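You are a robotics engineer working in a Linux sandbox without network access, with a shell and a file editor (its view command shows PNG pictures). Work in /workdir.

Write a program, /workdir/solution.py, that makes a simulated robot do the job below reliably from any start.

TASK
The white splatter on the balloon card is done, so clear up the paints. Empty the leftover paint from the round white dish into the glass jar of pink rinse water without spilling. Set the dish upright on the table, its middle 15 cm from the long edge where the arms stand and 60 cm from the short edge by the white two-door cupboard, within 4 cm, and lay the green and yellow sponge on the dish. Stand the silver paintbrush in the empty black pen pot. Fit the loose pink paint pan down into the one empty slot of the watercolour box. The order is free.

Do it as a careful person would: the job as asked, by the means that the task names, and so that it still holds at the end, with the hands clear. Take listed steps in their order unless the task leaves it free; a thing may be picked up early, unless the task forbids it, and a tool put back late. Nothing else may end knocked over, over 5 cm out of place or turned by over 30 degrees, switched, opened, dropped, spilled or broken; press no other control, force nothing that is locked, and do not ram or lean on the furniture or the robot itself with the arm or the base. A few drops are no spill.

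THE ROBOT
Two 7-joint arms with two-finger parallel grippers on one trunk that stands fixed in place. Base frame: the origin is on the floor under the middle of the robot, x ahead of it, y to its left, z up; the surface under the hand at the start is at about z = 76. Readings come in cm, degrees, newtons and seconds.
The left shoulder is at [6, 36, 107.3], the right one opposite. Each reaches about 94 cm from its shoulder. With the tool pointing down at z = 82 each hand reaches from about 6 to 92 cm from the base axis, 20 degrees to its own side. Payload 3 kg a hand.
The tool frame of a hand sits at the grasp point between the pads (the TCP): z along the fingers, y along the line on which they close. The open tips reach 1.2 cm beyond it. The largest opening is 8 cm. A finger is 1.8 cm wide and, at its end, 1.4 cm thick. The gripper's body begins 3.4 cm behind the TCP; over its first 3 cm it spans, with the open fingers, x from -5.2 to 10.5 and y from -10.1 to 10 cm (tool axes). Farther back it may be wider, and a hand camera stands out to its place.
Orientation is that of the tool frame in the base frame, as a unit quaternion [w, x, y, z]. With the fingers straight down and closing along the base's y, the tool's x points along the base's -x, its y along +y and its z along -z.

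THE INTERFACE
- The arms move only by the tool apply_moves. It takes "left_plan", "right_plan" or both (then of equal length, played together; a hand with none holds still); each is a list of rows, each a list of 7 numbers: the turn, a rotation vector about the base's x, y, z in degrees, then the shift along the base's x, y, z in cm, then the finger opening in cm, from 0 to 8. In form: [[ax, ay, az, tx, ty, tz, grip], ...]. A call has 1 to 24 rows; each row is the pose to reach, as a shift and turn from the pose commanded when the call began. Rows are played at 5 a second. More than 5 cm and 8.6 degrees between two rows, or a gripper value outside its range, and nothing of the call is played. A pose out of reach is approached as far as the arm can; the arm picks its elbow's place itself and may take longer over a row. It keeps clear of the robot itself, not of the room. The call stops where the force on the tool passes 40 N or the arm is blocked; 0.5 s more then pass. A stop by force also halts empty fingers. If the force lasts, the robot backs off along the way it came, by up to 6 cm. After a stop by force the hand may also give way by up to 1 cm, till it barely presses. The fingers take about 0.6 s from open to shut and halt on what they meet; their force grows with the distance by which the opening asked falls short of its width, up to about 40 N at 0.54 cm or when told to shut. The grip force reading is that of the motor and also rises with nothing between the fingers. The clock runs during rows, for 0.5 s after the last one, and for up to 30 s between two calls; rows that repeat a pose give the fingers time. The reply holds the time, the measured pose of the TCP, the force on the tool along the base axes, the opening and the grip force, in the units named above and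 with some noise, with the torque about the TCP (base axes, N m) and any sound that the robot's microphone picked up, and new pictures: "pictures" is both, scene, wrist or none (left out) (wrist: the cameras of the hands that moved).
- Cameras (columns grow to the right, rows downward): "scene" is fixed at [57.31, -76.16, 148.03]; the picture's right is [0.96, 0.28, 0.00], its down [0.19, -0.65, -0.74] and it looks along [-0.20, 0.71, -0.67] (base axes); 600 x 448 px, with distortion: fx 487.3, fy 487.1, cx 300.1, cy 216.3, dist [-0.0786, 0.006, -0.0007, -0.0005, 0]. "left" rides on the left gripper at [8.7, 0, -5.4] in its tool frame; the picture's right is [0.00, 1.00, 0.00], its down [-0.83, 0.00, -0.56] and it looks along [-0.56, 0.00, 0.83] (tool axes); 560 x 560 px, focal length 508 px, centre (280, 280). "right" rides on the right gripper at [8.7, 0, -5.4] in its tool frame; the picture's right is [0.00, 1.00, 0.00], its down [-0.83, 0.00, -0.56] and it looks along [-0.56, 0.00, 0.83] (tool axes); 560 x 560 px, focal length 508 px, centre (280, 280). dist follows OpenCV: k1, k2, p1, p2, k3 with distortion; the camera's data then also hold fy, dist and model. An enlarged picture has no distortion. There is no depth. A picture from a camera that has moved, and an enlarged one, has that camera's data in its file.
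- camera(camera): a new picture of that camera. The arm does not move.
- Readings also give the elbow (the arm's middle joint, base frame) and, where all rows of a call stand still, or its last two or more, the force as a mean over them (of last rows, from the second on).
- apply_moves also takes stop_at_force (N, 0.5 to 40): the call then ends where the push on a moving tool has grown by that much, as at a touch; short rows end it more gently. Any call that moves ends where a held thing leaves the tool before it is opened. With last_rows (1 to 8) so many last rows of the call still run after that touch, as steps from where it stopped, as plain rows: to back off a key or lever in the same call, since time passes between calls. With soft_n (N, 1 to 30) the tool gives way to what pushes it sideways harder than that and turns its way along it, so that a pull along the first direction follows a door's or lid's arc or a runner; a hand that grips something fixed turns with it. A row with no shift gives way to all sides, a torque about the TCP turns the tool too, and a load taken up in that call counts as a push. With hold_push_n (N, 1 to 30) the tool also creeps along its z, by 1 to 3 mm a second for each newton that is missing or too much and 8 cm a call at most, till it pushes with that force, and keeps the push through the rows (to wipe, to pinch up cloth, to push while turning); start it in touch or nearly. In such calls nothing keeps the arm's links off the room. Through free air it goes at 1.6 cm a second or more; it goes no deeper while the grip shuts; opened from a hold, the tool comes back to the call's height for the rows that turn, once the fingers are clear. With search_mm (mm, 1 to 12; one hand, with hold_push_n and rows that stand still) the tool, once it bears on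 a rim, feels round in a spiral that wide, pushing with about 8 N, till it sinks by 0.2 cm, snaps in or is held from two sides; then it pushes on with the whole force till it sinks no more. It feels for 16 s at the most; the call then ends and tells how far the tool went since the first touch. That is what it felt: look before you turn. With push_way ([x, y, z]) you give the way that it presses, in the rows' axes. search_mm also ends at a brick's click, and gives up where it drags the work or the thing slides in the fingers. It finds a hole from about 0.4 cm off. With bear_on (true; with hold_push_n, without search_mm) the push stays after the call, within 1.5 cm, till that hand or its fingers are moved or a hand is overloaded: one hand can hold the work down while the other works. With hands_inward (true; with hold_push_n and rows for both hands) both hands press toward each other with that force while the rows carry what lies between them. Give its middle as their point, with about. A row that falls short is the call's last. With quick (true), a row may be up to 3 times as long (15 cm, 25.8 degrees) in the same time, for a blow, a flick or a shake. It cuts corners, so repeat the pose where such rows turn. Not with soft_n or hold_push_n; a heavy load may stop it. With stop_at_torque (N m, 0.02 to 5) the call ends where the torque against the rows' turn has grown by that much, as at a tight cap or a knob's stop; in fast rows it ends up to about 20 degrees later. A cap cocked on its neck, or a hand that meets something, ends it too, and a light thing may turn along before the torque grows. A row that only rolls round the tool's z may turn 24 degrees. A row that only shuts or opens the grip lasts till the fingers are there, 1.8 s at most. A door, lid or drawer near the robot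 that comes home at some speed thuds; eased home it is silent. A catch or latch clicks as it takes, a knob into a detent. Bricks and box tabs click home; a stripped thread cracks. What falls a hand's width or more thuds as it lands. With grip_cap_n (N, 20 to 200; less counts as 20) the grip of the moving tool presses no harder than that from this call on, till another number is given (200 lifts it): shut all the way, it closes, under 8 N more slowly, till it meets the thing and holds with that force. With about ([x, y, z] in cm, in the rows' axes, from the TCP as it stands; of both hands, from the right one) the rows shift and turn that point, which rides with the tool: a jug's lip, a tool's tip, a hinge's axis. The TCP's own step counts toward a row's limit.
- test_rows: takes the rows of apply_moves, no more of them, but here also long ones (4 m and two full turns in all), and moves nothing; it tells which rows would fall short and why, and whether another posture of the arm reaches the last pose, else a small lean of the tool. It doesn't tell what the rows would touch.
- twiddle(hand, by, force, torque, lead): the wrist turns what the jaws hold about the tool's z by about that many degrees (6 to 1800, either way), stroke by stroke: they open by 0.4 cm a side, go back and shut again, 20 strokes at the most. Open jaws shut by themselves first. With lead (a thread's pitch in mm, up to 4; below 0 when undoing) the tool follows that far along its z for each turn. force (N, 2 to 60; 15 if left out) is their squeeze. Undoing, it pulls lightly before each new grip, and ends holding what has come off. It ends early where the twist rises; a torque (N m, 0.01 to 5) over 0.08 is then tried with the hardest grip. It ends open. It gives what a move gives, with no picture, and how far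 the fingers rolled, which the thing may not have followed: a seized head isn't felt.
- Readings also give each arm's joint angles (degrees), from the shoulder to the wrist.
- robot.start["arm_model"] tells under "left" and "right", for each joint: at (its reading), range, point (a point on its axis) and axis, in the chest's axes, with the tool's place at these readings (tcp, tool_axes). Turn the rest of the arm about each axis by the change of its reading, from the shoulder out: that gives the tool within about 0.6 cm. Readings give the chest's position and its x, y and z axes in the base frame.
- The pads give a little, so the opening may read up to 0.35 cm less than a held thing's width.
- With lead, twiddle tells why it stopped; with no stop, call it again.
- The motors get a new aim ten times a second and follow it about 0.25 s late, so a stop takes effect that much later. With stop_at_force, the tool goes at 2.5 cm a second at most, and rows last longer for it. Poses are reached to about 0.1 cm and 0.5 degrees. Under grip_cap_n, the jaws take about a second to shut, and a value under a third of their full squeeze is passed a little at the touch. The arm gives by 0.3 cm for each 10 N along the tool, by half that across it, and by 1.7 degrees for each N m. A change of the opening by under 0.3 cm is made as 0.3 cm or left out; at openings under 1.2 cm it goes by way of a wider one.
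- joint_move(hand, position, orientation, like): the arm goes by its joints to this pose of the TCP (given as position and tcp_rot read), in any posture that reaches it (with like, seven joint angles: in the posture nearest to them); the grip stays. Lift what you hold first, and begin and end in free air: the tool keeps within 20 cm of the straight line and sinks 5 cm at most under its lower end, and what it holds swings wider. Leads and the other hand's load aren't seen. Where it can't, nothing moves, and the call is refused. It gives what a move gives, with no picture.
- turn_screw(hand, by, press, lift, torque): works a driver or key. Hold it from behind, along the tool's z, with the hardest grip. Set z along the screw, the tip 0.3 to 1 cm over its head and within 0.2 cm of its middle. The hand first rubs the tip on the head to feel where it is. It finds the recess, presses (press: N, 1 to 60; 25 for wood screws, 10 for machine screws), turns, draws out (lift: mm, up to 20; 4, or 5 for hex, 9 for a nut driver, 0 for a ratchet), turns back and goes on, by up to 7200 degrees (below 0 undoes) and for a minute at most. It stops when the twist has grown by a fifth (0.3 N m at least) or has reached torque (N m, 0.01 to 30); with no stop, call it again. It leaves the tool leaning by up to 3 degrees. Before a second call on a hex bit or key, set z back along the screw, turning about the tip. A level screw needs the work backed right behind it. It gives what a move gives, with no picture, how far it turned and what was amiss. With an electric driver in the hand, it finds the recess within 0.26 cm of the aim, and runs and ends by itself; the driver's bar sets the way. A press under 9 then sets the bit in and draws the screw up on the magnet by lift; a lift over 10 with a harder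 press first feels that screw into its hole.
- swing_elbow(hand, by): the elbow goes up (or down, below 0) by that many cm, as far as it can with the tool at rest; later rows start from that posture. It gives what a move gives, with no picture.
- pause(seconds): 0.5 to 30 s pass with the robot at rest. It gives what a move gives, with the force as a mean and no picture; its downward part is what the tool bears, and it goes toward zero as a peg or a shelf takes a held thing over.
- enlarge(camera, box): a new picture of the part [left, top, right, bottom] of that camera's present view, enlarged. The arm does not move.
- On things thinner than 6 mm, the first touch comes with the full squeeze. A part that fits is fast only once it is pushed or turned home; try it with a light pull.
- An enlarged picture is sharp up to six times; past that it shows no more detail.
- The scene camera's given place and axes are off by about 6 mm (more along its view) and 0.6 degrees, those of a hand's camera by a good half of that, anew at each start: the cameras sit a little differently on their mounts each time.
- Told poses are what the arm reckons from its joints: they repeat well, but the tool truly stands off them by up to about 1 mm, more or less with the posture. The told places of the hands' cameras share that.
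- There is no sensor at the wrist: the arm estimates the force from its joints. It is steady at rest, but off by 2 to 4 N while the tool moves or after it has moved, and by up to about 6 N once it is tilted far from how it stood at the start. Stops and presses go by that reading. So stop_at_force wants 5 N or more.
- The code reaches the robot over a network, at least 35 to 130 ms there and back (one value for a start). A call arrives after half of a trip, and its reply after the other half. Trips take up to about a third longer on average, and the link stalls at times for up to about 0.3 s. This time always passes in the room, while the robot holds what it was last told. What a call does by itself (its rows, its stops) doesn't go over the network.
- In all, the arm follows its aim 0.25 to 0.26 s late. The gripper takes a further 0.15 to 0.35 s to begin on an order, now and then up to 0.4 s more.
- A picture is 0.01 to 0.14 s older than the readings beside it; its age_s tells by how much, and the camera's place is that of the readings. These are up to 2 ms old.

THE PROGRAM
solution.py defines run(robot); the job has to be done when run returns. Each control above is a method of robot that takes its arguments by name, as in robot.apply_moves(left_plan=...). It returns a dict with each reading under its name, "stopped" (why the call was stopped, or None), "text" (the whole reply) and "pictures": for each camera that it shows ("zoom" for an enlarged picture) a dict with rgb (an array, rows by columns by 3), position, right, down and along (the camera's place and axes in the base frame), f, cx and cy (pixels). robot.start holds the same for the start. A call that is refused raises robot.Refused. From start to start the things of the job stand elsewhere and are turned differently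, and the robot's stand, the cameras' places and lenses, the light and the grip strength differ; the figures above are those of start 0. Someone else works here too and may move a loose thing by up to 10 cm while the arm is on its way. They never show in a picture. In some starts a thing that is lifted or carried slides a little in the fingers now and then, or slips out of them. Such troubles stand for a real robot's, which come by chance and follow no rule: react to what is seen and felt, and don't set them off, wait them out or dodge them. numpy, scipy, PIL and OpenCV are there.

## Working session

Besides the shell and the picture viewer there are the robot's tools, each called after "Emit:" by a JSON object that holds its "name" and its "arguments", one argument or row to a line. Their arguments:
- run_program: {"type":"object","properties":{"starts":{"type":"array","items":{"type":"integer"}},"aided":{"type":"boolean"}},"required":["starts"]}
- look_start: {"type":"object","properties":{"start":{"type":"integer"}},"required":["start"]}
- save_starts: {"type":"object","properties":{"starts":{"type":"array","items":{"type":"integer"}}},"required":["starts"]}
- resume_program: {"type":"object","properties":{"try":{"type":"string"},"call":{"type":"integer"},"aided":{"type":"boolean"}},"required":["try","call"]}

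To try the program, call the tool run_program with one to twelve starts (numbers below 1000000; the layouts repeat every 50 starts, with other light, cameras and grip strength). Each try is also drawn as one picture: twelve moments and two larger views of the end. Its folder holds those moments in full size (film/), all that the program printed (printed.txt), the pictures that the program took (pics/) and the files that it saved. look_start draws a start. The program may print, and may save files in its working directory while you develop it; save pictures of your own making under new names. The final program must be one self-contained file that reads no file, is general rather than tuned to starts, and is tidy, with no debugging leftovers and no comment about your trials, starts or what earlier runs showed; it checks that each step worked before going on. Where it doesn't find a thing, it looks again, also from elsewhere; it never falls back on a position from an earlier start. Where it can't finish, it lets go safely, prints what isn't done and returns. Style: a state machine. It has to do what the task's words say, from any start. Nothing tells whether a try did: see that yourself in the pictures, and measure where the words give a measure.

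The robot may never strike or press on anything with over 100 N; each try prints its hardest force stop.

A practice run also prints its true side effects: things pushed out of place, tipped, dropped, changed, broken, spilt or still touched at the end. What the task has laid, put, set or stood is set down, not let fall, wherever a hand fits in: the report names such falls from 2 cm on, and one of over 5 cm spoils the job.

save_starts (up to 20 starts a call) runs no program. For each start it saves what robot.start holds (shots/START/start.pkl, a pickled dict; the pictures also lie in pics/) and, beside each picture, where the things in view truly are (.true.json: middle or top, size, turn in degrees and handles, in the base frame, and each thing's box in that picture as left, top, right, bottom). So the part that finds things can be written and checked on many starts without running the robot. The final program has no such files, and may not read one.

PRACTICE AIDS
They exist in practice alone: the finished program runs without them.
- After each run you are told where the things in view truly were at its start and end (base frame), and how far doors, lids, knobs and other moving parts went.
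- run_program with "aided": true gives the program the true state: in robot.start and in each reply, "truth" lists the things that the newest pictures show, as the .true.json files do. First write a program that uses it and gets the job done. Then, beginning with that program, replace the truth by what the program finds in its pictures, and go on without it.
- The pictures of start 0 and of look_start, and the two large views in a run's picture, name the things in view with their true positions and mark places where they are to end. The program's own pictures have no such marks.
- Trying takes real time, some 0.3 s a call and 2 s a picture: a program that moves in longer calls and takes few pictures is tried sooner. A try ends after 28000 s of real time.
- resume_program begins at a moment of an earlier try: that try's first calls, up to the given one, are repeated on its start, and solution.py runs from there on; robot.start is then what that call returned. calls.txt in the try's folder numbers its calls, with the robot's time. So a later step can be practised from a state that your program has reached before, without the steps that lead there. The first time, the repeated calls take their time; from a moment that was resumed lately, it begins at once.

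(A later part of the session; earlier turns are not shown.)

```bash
          "dish": "set the dish at its place",
          "sponge": "lay the sponge on the dish",
          "brush": "stand the brush in the pot"}


def grips_of(name, place):
    """Ways to take a thing that lies at place, as (cost, its pose, the tool's pose on it)."""
    if name == "pan":
        for flip, crosswise, lean in product((0, 180), (0, 90), (25, 30, 19, 34, 8, -5)):
            grip = turn(Z, crosswise) @ frame(-0.012 * lean, 0, 0, 180) @ leaning(-lean)
            cost = abs(lean - 25) / 6 + crosswise / 60
            yield cost, place @ turn(Z, flip), raised(grip, 0.55 - lowest_fingertip(grip, 0))
    elif name == "dish":
        for yaw, side in product(range(0, 360, 20), (-1, 1)):
            grip = shift(0, 4.0 * side, 2.55) @ leaning(3, -DISH_WALL_SLOPE * side)
            yield 0, frame(*place_of(place), yaw), grip
    elif name == "sponge":
        for flip, lean in product((0, 180), (0, -12, -24, 10)):
            yield abs(lean + 3) / 15, place @ turn(Z, flip), shift(z=2.3) @ leaning(lean)
    else:
        for lean, roll in product((10, 0, 17), (0, -15, 15)):
            tool = place @ frame(BRUSH_GRIP, 0, 0.3, 180) @ leaning(lean, roll)
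            tool = raised(tool, max(0.0, TABLE_Z + 0.12 - lowest_fingertip(tool, 3.0)))
            if difference(tool, place @ shift(BRUSH_GRIP))[0] < 0.95:
                yield abs(lean - 10) / 12 + abs(roll) / 10, place, inverse(place) @ tool


def lowest_fingertip(tool, opening):
    return carry(tool, list(product((-0.9, 0.9), (-opening / 2 - 1, opening / 2 + 1), (1.2,))))[:, 2].min()


def sighting(tool, point, window):
    """The tool, shifted on its level so that its camera has the point in the window."""
    camera = tool @ CAMERA
    ray = camera[:3, :3] @ (*window, 1)
    hit = place_of(camera) + ray * (point[2] - camera[2, 3]) / min(ray[2], -0.3)
    return shift(*(point - hit)[:2]) @ tool


def transfers(name, move, target, sight_z):
    """Routes that lift a held thing, swing it to where its camera sees the target, and bring it over."""
    end = target @ move.end
    lifted = at_height(move.start, CARRY_Z) @ move.grip
    above = at_height(end, CARRY_Z) @ move.grip
    lookout = sighting(above, place_of(at_height(target, sight_z)), HANDLING[name].window)
    least = wrap(yaw_of(end) - yaw_of(move.start))
    for yaw_turn in (least, least - np.copysign(360, least)):
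        if abs(yaw_turn) < 270:
            yield abs(yaw_turn) / 200, [lifted, *swing(lifted, lookout, yaw_turn), above]


def routes_onto(name, start, grip, target, ends, sight_z=TABLE_Z):
    """Routes that put a held thing down at one of the ends, given as (cost, pose in the target's frame)."""
    for cost, end in ends:
        move = Move(start, grip, end)
        for turning, poses in transfers(name, move, target, sight_z):
            there = target @ end @ grip
            yield Route(cost + turning, [*poses, there, backed(there, 8)], move)


def any_yaw(z=0.0):
    return [(0, frame(0, 0, z, yaw)) for yaw in range(0, 360, 20)]


def pouring(spout, tilt):
    """The dish tilted over a jar; spout is the middle of the jar's mouth, with x towards the lip."""
    sine, cosine = np.sin(np.radians(tilt)), np.cos(np.radians(tilt))
    lip = shift(-0.3, 0, 1.3 + max(0.0, DISH_HEIGHT * cosine - 1.5 * sine, 0.03 * (tilt - 65)))
    return spout @ lip @ turn(Y, tilt) @ shift(-DISH_RADIUS, 0, -DISH_HEIGHT)


class Job:
    """The state machine. Each state is a method that gives the next state, or None at the end."""

    def __init__(self, robot):
        self.link = Link(robot)
        self.arms = {name: Arm(self.link, name) for name in ("left", "right")}
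        self.planner = Planner(list(self.arms.values()))
        self.places, self.lost = {}, {}
        self.eyes = Eyes(self.link, self.places)
        self.done = set()
        self.counts = Counter()
        self.chore = "survey"
        self.arm = self.held = self.grip = self.watched = self.goal = None

    def run(self):
        state = self.survey
        while state:
            try:
                state = state()
            except Setback as setback:
                print(f"{self.chore}: {setback}")
                state = self.recover if self.count("setback") <= 5 * ATTEMPTS else None
        for chore, words in CHORES.items():
            if chore not in self.done:
                print("Not done:", words)

    def count(self, *event):
        self.counts[event] += 1
        return self.counts[event]

    # ---- states

    def survey(self):
        pictures = [self.overview(x, y, side) for side, x, y in SURVEY]
        for name in MODELS:
            if name != "brush" or "box" in self.places:
                self.eyes.scan(filter(None, pictures), name)
        return self.choose

    def choose(self):
        firsts = {"pan": self.take_pan, "pour": self.take_dish, "dish": self.take_dish,
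                  "sponge": self.take_sponge, "brush": self.take_brush}
        needs = {"dish": "pour", "sponge": "dish"}
        for chore in CHORES:
            ready = chore not in needs or needs[chore] in self.done
            if ready and chore not in self.done and self.count(chore) <= ATTEMPTS:
                self.chore = chore
                return firsts[chore]
        self.chore = "inspect"
        return self.inspect if self.count("inspect") <= 3 else self.park

    def take_pan(self):
        self.need("corner", "box")
        if self.counts["insert",] and self.sees("box", self.eyes.pan_is_seated, 26):
            self.done.add("pan")
            return self.choose
        self.need("pan")
        return self.fit_pan if self.take("pan", self.pan_routes) else self.take_pan

    def fit_pan(self):
        self.bring_to("box", self.pan_routes)
        if not self.insert_pan():
            if self.count("jam") % 4 == 0:
                raise Setback("the pan does not go into the slot")
            return self.fit_pan
        self.let_go(6.6)
        return self.check_pan

    def check_pan(self):
        if not self.eyes.pan_is_seated(self.eyes.picture(self.arm)):
            raise Setback("the pan is not down in its slot")
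        self.done.add("pan")
        return self.choose

    def take_dish(self):
        self.need("corner", "jar", "sponge")
        if self.places["sponge"][2, 3] > TABLE_Z + 1 or not self.choose_goal():
            self.relay("sponge")
            if not self.choose_goal():
                raise Setback("there is no room at the dish's place")
        self.need("dish")
        if "pour" in self.done:
            return self.set_dish if self.take("dish", self.dish_routes) else self.take_dish
        return self.pour if self.take("dish", self.pour_routes) else self.take_dish

    def pour(self):
        end = self.bring_to("jar", self.pour_routes).end
        spout = self.places["jar"] @ end
        poses = [pouring(spout, tilt) @ self.grip for tilt in POUR_TILTS]
        self.carry([at_height(pouring(spout, 0), CARRY_Z) @ self.grip, poses[0]])
        try:
            for pose in poses[1:]:
                if not self.stays("jar"):
                    return self.pour
                self.carry([pose], swivel=2.5, ease=False)
            self.link.call("pause", seconds=3)
        finally:
            nearest = int(np.argmin([difference(pose, self.arm.pose)[1] for pose in poses]))
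            self.arm.follow(poses[nearest::-1], swivel=5)
        self.check_hold()
        self.done.add("pour")
        self.chore = "dish"
        return self.set_dish

    def set_dish(self):
        if not self.choose_goal():
            raise Setback("there is no room at the dish's place")
        self.put_down(self.dish_routes, self.goal)
        return self.check_dish

    def check_dish(self):
        picture = self.overview(*self.goal[:2, 3], self.arm.name, 28)
        if picture is None or not self.eyes.find(picture, "dish") or not self.is_at_goal("dish"):
            raise Setback("the dish is not at its place")
        if not self.eyes.dish_is_empty(picture) and self.count("pour again") == 1:
            self.done.remove("pour")
            raise Setback("paint is left in the dish")
        self.done.add("dish")
        return self.choose

    def take_sponge(self):
        self.need("dish", "sponge")
        self.confirm_dish()
        return self.lay_sponge if self.take("sponge", self.sponge_routes) else self.take_sponge

    def lay_sponge(self):
        end = self.bring_to("dish", self.sponge_routes).end
        self.confirm_dish()
        if not self.set_down(self.places["dish"] @ end, onto="dish"):
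            return self.lay_sponge
        if not self.eyes.sponge_is_laid(self.eyes.picture(self.arm)):
            raise Setback("the sponge is not on the dish")
        self.done.add("sponge")
        return self.choose

    def take_brush(self):
        self.need("corner", "box", "pot", "brush")
        return self.stand_brush if self.take("brush", self.brush_routes) else self.take_brush

    def stand_brush(self):
        end = self.bring_to("pot", self.brush_routes).end
        place = self.places["pot"] @ end
        entry = shift(*(self.places["pot"] - place)[:2, 3], POT_HEIGHT - 1.5) @ place
        if not self.set_down(place, onto="pot", entry=entry):
            return self.stand_brush
        if not self.eyes.brush_is_stood(self.eyes.picture(self.arm)):
            raise Setback("the brush is not in the pot")
        self.done.add("brush")
        return self.choose

    def inspect(self):
        """Look once more at all that was done; what no longer holds is done again."""
        checks = {"brush": ("pot", lambda picture: self.eyes.find(picture, "pot") and self.eyes.brush_is_stood(picture)),
                  "pan": ("box", self.eyes.pan_is_seated),
                  "sponge": ("dish", lambda picture: self.eyes.sponge_is_laid(picture) and self.is_at_goal("sponge"))}
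        undone = [chore for chore, (name, check) in checks.items() if chore in self.done and not self.sees(name, check)]
        for chore in undone:
            print(f"inspect: the {chore} is not where it was put")
            for name in ("sponge", "dish") if chore == "sponge" else (chore,):
                self.done.discard(name)
                self.forget(name)
        return self.choose if undone else self.park

    def recover(self):
        if self.held:
            self.put_back()
        if self.arm:
            self.back_off()
        self.forget("dish" if self.chore == "pour" else self.chore)
        return self.choose

    def park(self):
        self.planner.travel(self.arm, self.arm.parked, self.obstacles())
        return None

    # ---- what is where

    def obstacles(self, but=None):
        corner = self.places.get("corner")
        x, y, doubt = (*corner[:2, 3], 0) if corner is not None else (23, 62, 6)
        prisms = [Prism(frame(x + (x0 + x1) / 2, y + (y0 + y1) / 2, 0), ((x1 - x0) / 2, (y1 - y0) / 2), doubt,
                        TABLE_Z + z0, TABLE_Z + z1) for x0, x1, y0, y1, z0, z1 in KEEP_OUT]
        shapes = {"jar": (shift(), (0, 0), JAR_RADIUS, JAR_HEIGHT),
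                  "pot": (shift(), (0, 0), *((10, 22) if self.counts["let go", "pot"] else (POT_RADIUS, POT_HEIGHT))),
                  "dish": (shift(), (0, 0), DISH_RADIUS, DISH_HEIGHT - 1),
                  "sponge": (shift(), np.divide(SPONGE_SIZE[:2], 2), 0, SPONGE_SIZE[2]),
                  "pan": (shift(), np.divide(PAN_SIZE[:2], 2), 0, PAN_SIZE[2] - 0.5),
                  "brush": (shift(BRUSH_LENGTH / 2), (BRUSH_LENGTH / 2, 0), 0.5, 2.75),
                  "box": (shift(*BOX_MIDDLE), BOX_HALF, 0, -1)}
        for name, (middle, half, radius, height) in shapes.items():
            if name in self.places and name != but and name not in self.done & {"pan", "brush"}:
                place = self.places[name]
                prisms.append(Prism(upright(place @ middle), half, radius, TABLE_Z, place[2, 3] + height))
        return prisms

    def room_at(self, points, but):
        """Level distance from the points to the nearest thing."""
        points = np.column_stack([np.asarray(points)[:, :2], np.full(len(points), TABLE_Z + 0.1)])
        return distance_to_prisms(points, self.obstacles(but)).min()

    def is_at_goal(self, name):
        return apart(self.places[name], self.places["corner"] @ shift(*DISH_GOAL)) < 3.2

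    def confirm_dish(self):
        if not self.is_at_goal("dish"):
            self.done.discard("dish")
            raise Setback("the dish has been moved")

    def choose_goal(self):
        """Pick the spot nearest to the dish's place that has room for dish and sponge; False if none has."""
        middle = self.places["corner"] @ shift(*DISH_GOAL)
        for off, room in ((0, 6.2), (1.2, 6.2), (2.2, 6.2), (2.2, 4.8)):
            spots = [middle @ turn(Z, angle) @ shift(off) for angle in range(0, 360, 45)]
            rooms = [self.room_at([place_of(spot)], "dish") for spot in spots]
            if max(rooms) > room:
                self.goal = spots[int(np.argmax(rooms))]
                return True
        return False

    def free_spots(self, name, near):
        """Poses on the open table for a thing, clear of the dish's place, the nearest first."""
        corner = self.places["corner"]
        middle = shift(BRUSH_LENGTH / 2) if name == "brush" else shift()
        lying = shift(z=0.25) @ turn(Y, -1.5) if name == "brush" else shift()
        spots = [corner @ frame(x, y, 0, yaw) @ inverse(middle) @ lying
                 for x in range(12, 41, 4) for y in range(-96, -39, 4) for yaw in range(0, 360, 45)]
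        spots.sort(key=lambda spot: apart(spot @ middle, near) + self.planner.random.uniform(0, 6))
        goal = place_of(corner @ shift(*DISH_GOAL))
        for spot in spots:
            outline = carry(spot, np.outer(np.linspace(0, 2, 7), place_of(middle)))
            if (self.room_at(outline, name) > (3.5 if name == "brush" else 8) and outline[:, 0].min() > corner[0, 3] + 6
                    and np.linalg.norm(outline - goal, axis=1).min() > 12):
                yield spot

    # ---- looking

    def overview(self, x, y, side=None, distance=50.0):
        """A picture of a point of the table from above, or None if no hand gets there."""
        routes = []
        for yaw, tilt in product(range(0, 360, 30), (0, 10, -10, 20, 30)):
            camera = frame(x, y, TABLE_Z, yaw) @ leaning(tilt - CAMERA_PITCH) @ CAMERA
            camera[:3, 3] = (x, y, TABLE_Z) - distance * camera[:3, 2]
            routes.append(Route(abs(tilt) / 6, [camera @ inverse(CAMERA)], None))
        if not self.begin(self.planner.choose(routes, self.obstacles(), 8.0, self.arms.get(side))):
            return None
        if self.arm.opening < 8:
            self.arm.set_fingers(8.0)
        return self.eyes.picture(self.arm)

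    def sees(self, name, check, distance=46.0):
        """Whether a check holds over a thing, from this distance or else from a little farther."""
        for farther in (0, 9):
            self.need(name)
            picture = self.overview(*self.places[name][:2, 3], None, distance + farther)
            if picture is not None and check(picture):
                return True
        return False

    def forget(self, name):
        if name in self.places:
            self.lost[name] = self.places.pop(name)

    def need(self, *names):
        """Search the table until these things are found, beginning where they were lost."""
        for name in names:
            spots = [(None, *self.lost[name][:2, 3])] if name in self.lost else []
            for side, x, y in spots + SURVEY + SEARCH:
                if name not in self.places:
                    self.eyes.scan(filter(None, [self.overview(x, y, side)]), name)
            if name not in self.places:
                raise Setback(f"cannot find the {name}")

    def look_at(self, name):
        """Update a thing's place from the working hand's camera; tells whether it was seen."""
        picture = self.eyes.picture(self.arm)
        if self.held:
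            picture.cover(carry(self.held_pose(), BODIES[self.held]))
        return self.eyes.find(picture, name)

    def watch(self):
        """Take a new picture with the idle hand; gives the one before."""
        before, self.watched = self.watched, self.eyes.picture(self.planner.other(self.arm))
        return before

    def stays(self, target):
        """Whether the target, hidden from the working hand, is still in place as the idle hand sees it."""
        if self.eyes.has_stayed(target, self.watch(), self.watched) or self.count("alarm", target) > 3:
            return True
        print(f"{self.chore}: the {target} may have been moved")
        return False

    # ---- routes

    def pan_routes(self, start, grip):
        by_its_ends = abs(grip[1, 1]) > 0.9 and grip[0, 2] > 0.2
        ends = [(0, shift(z=-0.45))] if by_its_ends else []
        return routes_onto("pan", start, grip, self.places["box"], ends, TABLE_Z + BOX_HEIGHT)

    def pour_routes(self, start, grip):
        jar = self.places["jar"]
        for yaw_turn in range(-120, 121, 30):
            end = frame(0, 0, JAR_HEIGHT, yaw_of(start) + yaw_turn - yaw_of(jar))
            tilted = [pouring(jar @ end, tilt) @ grip for tilt in POUR_TILTS[::2]]
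            turning, poses = next(transfers("dish", Move(start, grip, end), jar, TABLE_Z + JAR_HEIGHT))
            poses[-1] = at_height(pouring(jar @ end, 0), CARRY_Z) @ grip
            yield Route(turning, [*poses, *tilted], Move(start, grip, end))

    def dish_routes(self, start, grip):
        return routes_onto("dish", start, grip, self.goal, any_yaw())

    def sponge_routes(self, start, grip):
        return routes_onto("sponge", start, grip, self.places["dish"], any_yaw(DISH_HEIGHT), TABLE_Z + DISH_HEIGHT)

    def brush_routes(self, start, grip):
        standing = shift(-BRUSH_FOOT) @ turn(Y, BRUSH_LEAN - 90)
        ends = [(abs(roll) / 25, foot @ standing @ turn(X, roll)) for _, foot in any_yaw(POT_FLOOR + 0.1) for roll in (0, -25, 25)]
        return routes_onto("brush", start, grip, self.places["pot"], ends, TABLE_Z + POT_HEIGHT)

    def plans_to_take(self, name, routes_from):
        routes = []
        for cost, start, grip in grips_of(name, self.places[name]):
            reach = [backed(start @ grip, HOVER), start @ grip]
            routes += [Route(cost + route.cost, reach + route.poses, route.note) for route in routes_from(start, grip)]
        return self.planner.choose(routes, self.obstacles(name), HANDLING[name].opening) if routes else []

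    def route_from_here(self, routes_from):
        """The best route for the held thing that the arm can follow, or None."""
        here = self.arm.pose
        routes = [route._replace(poses=[here, *route.poses]) for route in routes_from(self.held_pose(), self.grip)]
        plans = routes and self.planner.choose(routes, self.obstacles(self.held), self.arm.gap, self.arm, True)
        return next((plan.route for plan in plans[:8] if self.arm.can_follow(plan.route.poses[1:])), None)

    # ---- handling

    def begin(self, plans):
        """Bring an arm to the beginning of the best plan that it can follow, with the other arm parked."""
        for plan in plans[:6]:
            self.arm, other = plan.arm, self.planner.other(plan.arm)
            if (self.planner.travel(other, other.parked, self.obstacles())
                    and self.planner.travel(plan.arm, plan.joints, self.obstacles())
                    and (len(plan.route.poses) == 1 or plan.arm.can_follow(plan.route.poses[1:]))):
                return plan
        return None

    def take(self, name, routes_from, may_relay=True):
        """Pick a thing up in a grip that suits its route; False if it had to be laid elsewhere first."""
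        handling = HANDLING[name]
        for _ in range(4):
            plan = self.begin(self.plans_to_take(name, routes_from))
            if not plan:
                if not may_relay or self.count("relay", name) > 3:
                    raise Setback(f"no arm can handle the {name} where it lies")
                self.relay(name, routes_from)
                return False
            if self.arm.opening != handling.opening:
                self.arm.set_fingers(handling.opening)
            self.places[name] = plan.route.note.start
            if self.close_in(name, plan.route.note.grip):
                break
        else:
            raise Setback(f"the {name} does not stay where it was seen")
        self.arm.set_fingers(handling.squeeze)
        self.link.call("pause", seconds=0.5)
        self.held, self.grip = name, inverse(self.places[name]) @ self.arm.pose
        self.carry([raised(self.arm.pose, 3)], step=0.8)
        self.check_hold()
        return True

    def close_in(self, name, grip):
        """Bring the open fingers round a thing, looking on the way; False if it is no longer there."""
        for distance, tolerance in ((CLOSE_UP, 2.5), (0.0, 1.2)):
            before = self.places[name]
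            seen = self.look_at(name)
            far, angle = difference(before @ grip, self.places[name] @ grip)
            if not seen or far > tolerance or angle > 15:
                print(f"{self.chore}: the {name} is not where it was seen")
                self.back_off()
                if not seen:
                    self.forget(name)
                    self.need(name)
                return False
            tool = self.places[name] @ grip
            if distance:
                self.arm.move([backed(tool, distance)], step=2.5)
            else:
                self.arm.move([backed(tool, 2.5), tool], step=0.5, stop_at_force=8)
        return True

    def held_pose(self):
        return self.arm.pose @ inverse(self.grip)

    def holds(self):
        """Whether the thing is in the fingers; the soft sponge does not show in their gap."""
        low, high = HANDLING[self.held].gaps
        return low < self.arm.gap < high and (
            self.held != "sponge" or self.eyes.find_held(self.arm, self.held, self.held_pose()) is not None)

    def check_hold(self):
        """Make sure that the thing is still in the fingers, and see how it sits there."""
        if not self.holds():
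            raise Setback(f"the {self.held} is not in the fingers")
        seen = self.eyes.find_held(self.arm, self.held, self.held_pose())
        if seen is not None:
            self.grip = inverse(seen) @ self.arm.pose

    def carry(self, poses, **pace):
        full = self.held == "dish" and "pour" not in self.done
        gentle = {"step": 1.0, "swivel": 4, "ease": True} if full else {"step": 2.5, "ease": True}
        self.arm.move(poses, **{**gentle, **pace})
        if self.arm.gap < HANDLING[self.held].gaps[0]:
            raise Setback(f"the {self.held} has slipped out")

    def bring_to(self, target, routes_from):
        """Carry the held thing to where the target is in sight, following the target if it has moved."""
        for _ in range(4):
            route = self.route_from_here(routes_from)
            if route is None:
                raise Setback(f"the {self.held} cannot be brought to the {target} in this grip")
            self.carry(route.poses[1:5])
            self.check_hold()
            self.watch()
            before = self.places[target]
            if not self.look_at(target):
                self.carry([backed(self.arm.pose @ CAMERA, 16) @ inverse(CAMERA)])
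                if not self.look_at(target):
                    self.forget(target)
                    raise Setback(f"the {target} is no longer where it was")
            elif apart(before, self.places[target]) < 2.5:
                return route.note
        raise Setback(f"the {target} does not stay where it was seen")

    def put_down(self, routes_from, spot):
        """Carry the held thing to a spot of the table and set it down there."""
        route = self.route_from_here(routes_from)
        if route is None:
            raise Setback(f"the {self.held} cannot be set down there in this grip")
        self.carry(route.poses[1:5])
        self.check_hold()
        self.set_down(spot @ route.note.end)

    def set_down(self, place, onto=None, entry=None):
        """Lower the held thing to place until it bears, and let go; False if what it goes onto has moved."""
        entry = raised(place, 5) if entry is None else entry
        self.carry([at_height(entry, CARRY_Z) @ self.grip])
        for pose in (entry, raised(place, 1.5)):
            if onto and not self.stays(onto):
                return False
            self.arm.move([pose @ self.grip], step=1.5, stop_at_force=10)
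        self.arm.follow([raised(place, -0.3 if self.held == "sponge" else -0.9) @ self.grip], step=0.15, stop_at_force=5)
        if onto and not self.stays(onto):
            return False
        self.count("let go", onto)
        self.places[self.held] = place
        self.let_go(HANDLING[self.held].opening)
        return True

    def let_go(self, opening):
        self.arm.set_fingers(opening)
        self.held = None
        self.arm.move([backed(self.arm.pose, 3)], step=0.6)
        self.arm.move([backed(self.arm.pose, HOVER - 3)])

    def back_off(self):
        """Take an empty hand up, clear of the things."""
        if self.arm.pose[2, 3] < CARRY_Z:
            self.arm.follow([backed(self.arm.pose, 4)], step=1)
            self.arm.follow([at_height(self.arm.pose, CARRY_Z + 2)])

    def put_back(self):
        """Set the held thing down on the table, where it was taken if it can be; else open the empty fingers."""
        name, was = self.held, self.places[self.held]
        free = was[2, 3] < TABLE_Z + 1 and (name == "brush" or self.room_at([place_of(was)], name) > 5.5)
        for spot in [was] * int(free) + list(islice(self.free_spots(name, self.held_pose()), 12)):
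            if self.held and self.holds():
                ends = any_yaw() if name == "dish" else [(0, shift())]
                try:
                    self.put_down(lambda start, grip: routes_onto(name, start, grip, spot, ends), spot)
                except Setback as setback:
                    print(f"putting the {name} back: {setback}")
        if self.held:
            if self.holds():
                self.arm.follow([at_height(self.arm.pose, TABLE_Z + 1.5)], step=0.5, stop_at_force=6)
            self.places[name], self.held = self.held_pose(), None
            self.forget(name)
            self.arm.set_fingers(HANDLING[name].opening)

    def relay(self, name, onward=None):
        """Lay a thing on a free spot of the table, one from which it can be taken for its onward route."""
        was = self.places[name]
        for spot in islice(self.free_spots(name, shift(46, 0)), 25):
            def routes_from(start, grip):
                return routes_onto(name, start, grip, spot, [(0, shift())])

            self.places[name] = spot
            suitable = onward is None or self.plans_to_take(name, onward)
            self.places[name] = was
            if suitable and self.plans_to_take(name, routes_from):
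                self.take(name, routes_from, may_relay=False)
                self.put_down(routes_from, spot)
                return
        raise Setback(f"there is no spot to lay the {name} on")

    def insert_pan(self):
        """Dip one corner of the pan into the slot, slide it against the walls, and level it on the way down."""
        tilted = turn(Y, -5) @ turn(X, -3)
        for view, turning in ((shift(-5, 3, 4), 0.8), (shift(0.2, -0.2, 1.2), 0.1)):
            self.carry([self.places["box"] @ view @ self.grip])
            seen = self.eyes.pan_and_slot(self.arm, self.held_pose(), turning)
            if seen is None:
                return False
            self.grip, self.places["box"] = inverse(seen[0]) @ self.arm.pose, seen[1]
        slot = self.places["box"]
        self.count("insert")
        self.arm.move([slot @ shift(0.2, -0.2, 0.7) @ tilted @ self.grip], step=0.4, swivel=2)
        path = [shift(0.2, -0.2, 0.03) @ tilted, shift(-0.15, 0.15, 0.03) @ tilted,
                shift(-0.1, 0.1, -0.2), shift(-0.05, 0.05, -0.42)]
        stopped = self.arm.follow([slot @ pose @ self.grip for pose in path], step=0.06, swivel=1, stop_at_force=10)
        self.check_hold()
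        if stopped or self.held_pose()[2, 3] > slot[2, 3] - 0.2:
            self.arm.move([raised(self.arm.pose, 1.5)], step=0.3)
            return False
        return True


def run(robot):
    Job(robot).run()
E
cat > dev/log_eyes.py <<'E'
import pickle
LOG=[]; JOB=[None]; LAST={}
NAMES={'pan':'rose paint pan','dish':'mixing dish','jar':'rinsing jar','pot':'pen pot','sponge':'sponge','brush':'round paintbrush','box':'slot of the rose','corner':'craft table'}
MIDS={'pan':(0,0,.55),'dish':(0,0,1.35),'sponge':(0,0,1.6),'brush':(11.05,0,0),'jar':(0,0,5),'pot':(0,0,4.9),'box':(0,0,-1.15)}
def true_mid(name,truth):
    for t in truth or []:
        if t['name'].startswith(NAMES[name]):
            if name=='box' and 'top' in t: return np.array(t['top'])
            if 'centre' in t: return np.array(t['centre'])
def off(name,pose,truth):
    c=true_mid(name,truth) if name in MIDS else None
    return None if c is None or pose is None else (c-carry(pose,MIDS[name])).round(2)
def log_eyes():
    import sys
    _picture=Eyes.picture
    def picture(s,arm):
        call=s.link.call; got=[]
        s.link.call=lambda *a,**k:(got.append(call(*a,**k)),got[-1])[1]
        try: p=_picture(s,arm)
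        finally: del s.link.call
        j=JOB[0]; f=sys._getframe(1); by=f.f_code.co_name
        p.entry=dict(mode=by,name=None,pic=got[0]['pictures'][arm.name],tool=arm.pose,gap=arm.gap,arm=arm.name,truth=got[0].get('truth'),call=CALLS[0],
                     held=j.held and (j.held,j.held_pose()),places=dict(s.places),gains=s.gains[arm.name],notes=[],fits=[])
        LOG.append(p.entry); return p
    Eyes.picture=picture
    _refine=Picture.refine
    def refine(s,model,*a,**k):
        m=_refine(s,model,*a,**k)
        key=[n for d,pre in((MODELS,''),(HELD_MODELS,'h'),({'slot':BESIDE_SLOT,'stand':STANDING_BRUSH},'')) for n,v in((pre+n,v) for n,v in d.items()) if v is model][0]
        if hasattr(s,'entry'): s.entry['fits'].append((key,m.score,m.pose))
        return m
    Picture.refine=refine
    def wrap_(n):
        f=getattr(Eyes,n)
        def g(s,*a):
            if n=='scan': a=(list(a[0]),a[1])
            r=f(s,*a); e=LOG[-1]; name=[x for x in a if isinstance(x,str)]; name=name[0] if name else None
            e['notes'].append((n,name,r)); e['name']=name or e['name']
            if n in('scan','find'):
                if name not in s.places or r is False: print('[no %s #%d]'%(name,len(LOG)-1),end=' ')
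                else:
                    d=[q for q in (off(name,s.places[name],p.entry['truth']) for p in (a[0] if n=='scan' else a[:1])) if q is not None]
                    if d and np.linalg.norm(d[0])>1.2: print('[%s %s off %s #%d]'%(n,name,d[0],len(LOG)-1),end=' ')
            elif n=='find_held':
                d=off(name,r,e['truth'])
                if r is None: print('[no held %s #%d]'%(name,len(LOG)-1),end=' ')
                elif d is not None and np.linalg.norm(d)>1: print('[held %s off %s #%d]'%(name,d,len(LOG)-1),end=' ')
            elif n=='pan_and_slot':
                if r is None: print('[no panslot #%d]'%(len(LOG)-1),end=' ')
                else:
                    d,b=off('pan',r[0],e['truth']),off('box',r[1],e['truth'])
                    if d is not None and b is not None: print('[rel %s]'%(d-b).round(2),end=' ')
            elif not r: print('[%s False #%d]'%(n,len(LOG)-1),end=' ')
            return r
        setattr(Eyes,n,g)
    for n in 'scan find find_held pan_and_slot pan_is_seated dish_is_empty sponge_is_laid brush_is_stood has_stayed'.split(): wrap_(n)
log_eyes()
E
python3 - <<'E'
p='/workdir/dev/wrap.py'; s=open(p).read()
s=s.replace("'take_pan fit_pan take_dish pour set_dish take_sponge lay_sponge take_brush stand_brush inspect recover relay finish'","'take_pan fit_pan take_dish pour set_dish take_sponge lay_sponge take_brush stand_brush inspect recover relay park'")
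open(p,'w').write(s)
E
bash dev/build.sh dev; python3 -m pyflakes solution.py 2>/dev/null | head; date
```

```text
1594 solution.py
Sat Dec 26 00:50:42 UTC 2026
```

Emit:
{"name": "run_program", "arguments": {
  "starts": [3,5,9,11],
  "aided": true
}}

```text
start 3: the program ran to its end; ended at 466 s after 300 calls; force stops 0; side effects: pan rose was dropped, not set down; picture: runs/018_start3/film.png
truly, at the start (base frame, cm): rose paint pan middle [43.5, -18.4, 76.6], turned -131.0 degrees; slot of the rose pan in the watercolour box top [73.6, -5.0, 76.8], turned -60.0 degrees; mixing dish middle [38.5, 0.1, 77.4], turned 134.0 degrees; rinsing jar middle [36.0, 30.1, 81.0], turned -95.0 degrees; craft table top [62.0, -20.0, 76.0], turned -90.0 degrees; round paintbrush middle [62.6, -20.2, 77.7], turned 90.0 degrees; sponge middle [33.0, -17.2, 77.6]; pen pot middle [62.3, 24.6, 80.9], turned -99.0 degrees; cobalt paint pan middle [55.4, 9.9, 77.3], turned -60.0 degrees; ochre paint pan middle [51.7, 7.8, 77.3], turned -60.0 degrees; olive paint pan middle [59.0, 12.0, 77.3], turned -60.0 degrees; crimson paint pan middle [62.7, 14.0, 77.3], turned -60.0 degrees; violet paint pan middle [58.1, 5.1, 77.4], turned -60.0 degrees; rust paint pan middle [54.4, 3.0, 77.4], turned -60.0 degrees; pine paint pan middle [61.7, 7.2, 77.4], turned -60.0 degrees; balloon card middle [59.6, -18.8, 76.0], turned -90.0 degrees
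truly, at the end (base frame, cm): rose paint pan middle [53.8, -9.4, 76.6], turned -126.0 degrees; slot of the rose pan in the watercolour box top [73.8, -4.9, 76.8], turned -60.0 degrees; mixing dish middle [34.2, 5.2, 77.4], turned 136.0 degrees; rinsing jar middle [36.0, 30.1, 81.0], turned -95.0 degrees; craft table top [62.0, -20.0, 76.0], turned -90.0 degrees; round paintbrush middle [61.8, 27.1, 85.3], turned 101.0 degrees; pen pot top [62.3, 24.6, 76.4], turned -99.0 degrees; sponge middle [33.8, 5.2, 80.4]; happy birthday stamp middle [52.5, -67.0, 77.4], turned -86.0 degrees
[scan brush off [-0.44 -0.16  1.34] #4] @21:take_pan @38:fit_pan    stop @40 apply_moves stopped in row 5 (left hand): the held thing left the tool; the commanded pose is now the 
pan: the left arm was stopped: stopped in row 5 (left hand): the held thing left the tool; the commanded pose is now the measured one
@40:recover @43:take_pan @65:fit_pan [no box #14] [no box #18] [no box #22] [no box #26] pan: the box does not stay where it was seen
@94:recover    stop @97 apply_moves stopped in row 10 (right hand): the held thing left the tool; the commanded pose is now th
putting the pan back: the right arm was stopped: stopped in row 10 (right hand): the held thing left the tool; the commanded pose is now the measured one
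@98:take_pan pan: the right arm was stopped: stopped in row 7 (right hand): the force on the tool changed by as much as was asked; the commanded pose now lies on the row's line, as far along as the tool got
@110:recover @112:take_pan pan: the right arm was stopped: stopped in row 7 (right hand): the force on the tool changed by as much as was asked; the commanded pose now lies on the row's line, as far along as the tool got
@124:recover @126:take_pan pan: the right arm was stopped: stopped in row 7 (right hand): the force on the tool changed by as much as was asked; the commanded pose now lies on the row's line, as far along as the tool got
@138:recover @140:take_dish @153:pour @176:set_dish @191:take_sponge @211:lay_sponge @228:take_brush @228:relay-brush brush: the left arm was stopped: the pose is out of reach
@236:recover @238:take_brush [scan brush off [-0.07 -0.74  1.22] #65] brush: the brush is not where it was seen
[find brush off [-0.17  0.86 -0.98] #67] @268:stand_brush @285:inspect @296:park Not done: fit the pink pan into its slot
calls 300 wall 485 cpu 58

start 5: the program ran to its end; ended at 935 s after 528 calls; force stops 0; side effects: none; picture: runs/018_start5/film.png
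truly, at the start (base frame, cm): rose paint pan middle [32.0, -19.9, 76.6], turned 44.0 degrees; slot of the rose pan in the watercolour box top [73.6, -5.0, 76.8], turned -60.0 degrees; mixing dish middle [34.7, 1.4, 77.4], turned 61.0 degrees; rinsing jar middle [24.5, 26.1, 81.0], turned 150.0 degrees; craft table top [62.0, -20.0, 76.0], turned -90.0 degrees; round paintbrush middle [62.6, -20.2, 77.7], turned 90.0 degrees; pen pot top [40.8, 30.5, 76.4], turned -10.0 degrees; sponge middle [22.2, -10.8, 77.6]; white paint pan middle [62.6, -11.3, 77.4], turned -60.0 degrees; balloon card middle [59.6, -18.8, 76.0], turned -90.0 degrees; purple paint pan middle [66.2, -9.2, 77.4], turned -60.0 degrees; black paint pan middle [59.8, -6.5, 77.4], turned -60.0 degrees; indigo paint pan middle [63.5, -4.4, 77.4], turned -60.0 degrees; sky blue paint pan middle [69.9, -7.1, 77.4], turned -60.0 degrees; sepia paint pan middle [57.1, -1.7, 77.4], turned -60.0 degrees; pen pot middle [40.8, 30.5, 80.9], turned -10.0 degrees
truly, at the end (base frame, cm): rose paint pan middle [32.5, -19.7, 76.6], turned 45.0 degrees; slot of the rose pan in the watercolour box top [73.5, -5.0, 76.8], turned -60.0 degrees; mixing dish middle [33.1, 4.6, 77.4], turned 35.0 degrees; rinsing jar middle [24.5, 26.1, 81.0], turned 150.0 degrees; craft table top [62.0, -20.0, 76.0], turned -90.0 degrees; round paintbrush middle [38.9, 32.3, 85.2], turned 139.0 degrees; pen pot top [40.8, 30.5, 76.4], turned -10.0 degrees; sponge middle [32.8, 4.6, 80.4]; happy birthday stamp middle [52.5, -67.0, 77.4], turned -86.0 degrees
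truly, parts that move: water mister trigger turns from 0 (shut) to 20 (open) degrees: -0 at the start, -0 to -0 on the way, -0 at the end
[scan brush off [ 0.02 -0.96  1.43] #4] @21:take_pan @38:fit_pan [no box #10] [no box #14] [no box #18] [no box #22] pan: the box does not stay where it was seen
@67:recover @78:take_pan @102:fit_pan [no box #31] [no box #35] [no box #39] [no box #43] pan: the box does not stay where it was seen
@131:recover @142:take_pan @169:fit_pan [no box #52] [no box #56] [no box #60] [no box #64] pan: the box does not stay where it was seen
@198:recover @209:take_pan @235:fit_pan [no box #73] [no box #77] [no box #81] [no box #85] pan: the box does not stay where it was seen
@264:recover @275:take_pan @301:fit_pan [no box #94] [no box #98] [no box #102] [no box #106] pan: the box does not stay where it was seen
@330:recover @341:take_dish @360:pour @383:set_dish @398:take_sponge @418:lay_sponge @435:take_brush @435:relay-brush brush: there is no spot to lay the brush on
@435:recover @435:take_brush [scan brush off [ 0.19 -0.14  1.28] #136] @445:relay-brush [no brush #138] brush: the brush is not where it was seen
@484:take_brush @495:stand_brush [no held brush #147] @512:inspect @523:park Not done: fit the pink pan into its slot
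calls 528 wall 940 cpu 113

start 9: the program ran to its end; ended at 669 s after 395 calls; force stops 0; side effects: none; picture: runs/018_start9/film.png
truly, at the start (base frame, cm): rose paint pan middle [36.2, -32.8, 76.6], turned -112.0 degrees; slot of the rose pan in the watercolour box top [73.6, 0.0, 76.8], turned -60.0 degrees; mixing dish middle [23.1, -0.6, 77.4], turned -84.0 degrees; rinsing jar middle [22.8, 30.4, 81.0], turned -38.0 degrees; craft table top [62.0, -15.0, 76.0], turned -90.0 degrees; round paintbrush middle [62.6, -15.1, 77.7], turned 90.0 degrees; sponge middle [31.1, -17.5, 77.6]; balloon card middle [59.6, -13.8, 76.0], turned -90.0 degrees; white paint pan middle [62.6, -6.3, 77.4], turned -60.0 degrees; crimson paint pan middle [62.7, 19.1, 77.3], turned -60.0 degrees; olive paint pan middle [59.0, 17.0, 77.3], turned -60.0 degrees; cobalt paint pan middle [55.4, 14.9, 77.3], turned -60.0 degrees; black paint pan middle [59.8, -1.5, 77.4], turned -60.0 degrees; ochre paint pan middle [51.7, 12.8, 77.3], turned -60.0 degrees; purple paint pan middle [66.2, -4.2, 77.4], turned -60.0 degrees; orange paint pan middle [65.4, 14.3, 77.3], turned -60.0 degrees
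truly, at the end (base frame, cm): rose paint pan middle [33.3, -29.8, 76.6], turned -110.0 degrees; slot of the rose pan in the watercolour box top [73.5, 0.0, 76.8], turned -60.0 degrees; mixing dish middle [33.6, 9.8, 77.4], turned -150.0 degrees; rinsing jar middle [22.8, 30.4, 81.0], turned -38.0 degrees; craft table top [62.0, -15.0, 76.0], turned -90.0 degrees; round paintbrush middle [34.0, 40.7, 85.3], turned 138.0 degrees; pen pot top [36.1, 39.2, 76.4], turned -176.0 degrees; sponge middle [33.4, 9.6, 80.4]; happy birthday stamp middle [52.5, -62.0, 77.4], turned -86.0 degrees; pen pot middle [36.1, 39.2, 80.9], turned -176.0 degrees
truly, parts that move: stamp press lid turns from 0 (shut) to 178 (open) degrees: -0.2 at the start, -0.2 to -0.2 on the way, -0.2 at the end
[scan brush off [-0.58 -0.06  1.44] #4] @21:take_pan @38:fit_pan [no box #10] [no box #14] [no box #18] [no box #22] pan: the box does not stay where it was seen
@67:recover @78:take_pan @92:fit_pan [no box #31] [no box #35] [no box #39] [no box #43] pan: the box does not stay where it was seen
@121:recover    stop @124 apply_moves stopped in row 19 (left hand): the held thing left the tool; the commanded pose is now the
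   @124 heard: thud
putting the pan back: the left arm was stopped: stopped in row 19 (left hand): the held thing left the tool; the commanded pose is now the measured one
@125:take_pan @139:fit_pan [no box #51] [no box #55] [no box #59] [no box #63] pan: the box does not stay where it was seen
@168:recover @179:take_pan @195:fit_pan    stop @197 apply_moves stopped in row 9 (left hand): the held thing left the tool; the commanded pose is now the 
   @197 heard: thud
pan: the left arm was stopped: stopped in row 9 (left hand): the held thing left the tool; the commanded pose is now the measured one
@197:recover @198:take_pan @212:fit_pan [no box #76] [no box #80] [no box #84] [no box #88] pan: the box does not stay where it was seen
@241:recover @252:take_dish @272:pour @295:set_dish @310:take_sponge @329:lay_sponge @347:take_brush @347:relay-brush brush: there is no spot to lay the brush on
@347:recover @347:take_brush [scan brush off [-0.19 -0.93  1.21] #118] brush: the brush is not where it was seen
@367:stand_brush [no held brush #123] @384:inspect @391:park Not done: fit the pink pan into its slot
calls 395 wall 757 cpu 98

start 11: the program ran to its end; ended at 663 s after 414 calls; force stops 0; side effects: none; picture: runs/018_start11/film.png
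truly, at the start (base frame, cm): rose paint pan middle [47.2, -18.3, 76.6], turned 49.0 degrees; slot of the rose pan in the watercolour box top [73.6, 0.0, 76.8], turned -60.0 degrees; mixing dish middle [33.9, 10.4, 77.4], turned -95.0 degrees; rinsing jar middle [36.6, 46.3, 81.0], turned 7.0 degrees; craft table top [62.0, -15.0, 76.0], turned -90.0 degrees; round paintbrush middle [62.6, -15.2, 77.7], turned 90.0 degrees; sponge middle [36.6, -12.4, 77.6]; balloon card middle [59.6, -13.8, 76.0], turned -90.0 degrees; white paint pan middle [62.6, -6.3, 77.4], turned -60.0 degrees; black paint pan middle [59.8, -1.5, 77.4], turned -60.0 degrees; purple paint pan middle [66.2, -4.2, 77.4], turned -60.0 degrees; indigo paint pan middle [63.5, 0.6, 77.4], turned -60.0 degrees; sepia paint pan middle [57.1, 3.3, 77.4], turned -60.0 degrees; sky blue paint pan middle [69.9, -2.1, 77.4], turned -60.0 degrees; large wash brush middle [76.3, 56.6, 86.3], turned -74.0 degrees; navy paint pan middle [60.8, 5.3, 77.4], turned -60.0 degrees
truly, at the end (base frame, cm): rose paint pan middle [47.0, -18.3, 76.6], turned 33.0 degrees; slot of the rose pan in the watercolour box top [73.5, 0.0, 76.8], turned -60.0 degrees; mixing dish middle [32.5, 9.7, 77.4], turned -103.0 degrees; rinsing jar middle [36.6, 46.3, 81.0], turned 7.0 degrees; craft table top [62.0, -15.0, 76.0], turned -90.0 degrees; round paintbrush middle [63.0, -15.2, 77.7], turned 89.0 degrees; pen pot top [35.4, 31.3, 76.4], turned 46.0 degrees; sponge middle [32.2, 9.4, 80.4]; happy birthday stamp middle [52.5, -62.0, 77.4], turned -86.0 degrees
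truly, parts that move: water mister trigger turns from 0 (shut) to 20 (open) degrees: -0 at the start, -0 to -0 on the way, -0 at the end
e box does not stay where it was seen
@63:recover @75:take_pan    stop @88 apply_moves stopped in row 6 (right hand): the held thing left the tool; the commanded pose is now the
pan: the right arm was stopped: stopped in row 6 (right hand): the held thing left the tool; the commanded pose is now the measured one
@88:recover putting the pan back: the pan has slipped out
@91:take_pan @107:fit_pan [no box #34] [no box #38] [no box #42] [no box #46] pan: the box does not stay where it was seen
@136:recover @147:take_pan @163:fit_pan [no box #55] [no box #59] [no box #63] [no box #67] pan: the box does not stay where it was seen
@192:recover [held pan off [-0.2   0.33 -1.13] #69]    stop @199 apply_moves stopped in row 3 (right hand): the held thing left the tool; the commanded pose is now the
putting the pan back: the right arm was stopped: stopped in row 3 (right hand): the held thing left the tool; the commanded pose is now the measured one
putting the pan back: the pan has slipped out
@202:take_pan @218:fit_pan [no box #76] [no box #80] [held pan off [-0.19  0.01 -1.02] #82] [no box #84] [held pan off [-0.25 -0.11 -1.11] #86] [no box #88] pan: the box does not stay where it was seen
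@247:recover [held pan off [-0.31  0.4  -1.27] #90] @258:take_dish @277:pour @300:set_dish @316:take_sponge @328:lay_sponge [held sponge off [-0.03 -0.4   0.92] #111] [has_stayed False #116] sponge: the dish may have been moved
@341:lay_sponge [held sponge off [-0.16 -0.52  1.21] #117] [held sponge off [-0.17 -0.53  1.23] #118] @358:take_brush @358:relay-brush [find brush off [-0.07 -0.69  1.16] #125] [no brush #126] brush: the brush is not where it was seen
[scan brush off [-0.4  -0.53  1.11] #127]    stop @384 apply_moves stopped in row 2 (left hand): the held thing left the tool; the commanded pose is now the 
brush: the brush has slipped out
@387:recover @390:take_brush [scan brush off [-0.41 -0.52  1.52] #130] @395:relay-brush brush: there is no spot to lay the brush on
@395:recover @395:take_brush [scan brush off [-0.4  -0.53  1.61] #131] @398:relay-brush brush: there is no spot to lay the brush on
@398:recover @398:take_brush [scan brush off [-0.39 -0.59  1.5 ] #132] brush: no arm can handle the brush where it lies
@401:recover @401:take_brush [scan brush off [-0.42 -0.48  1.52] #133] brush: no arm can handle the brush where it lies
@404:recover @404:inspect @408:park Not done: fit the pink pan into its slot
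Not done: stand the brush in the pot
calls 414 wall 742 cpu 129
```

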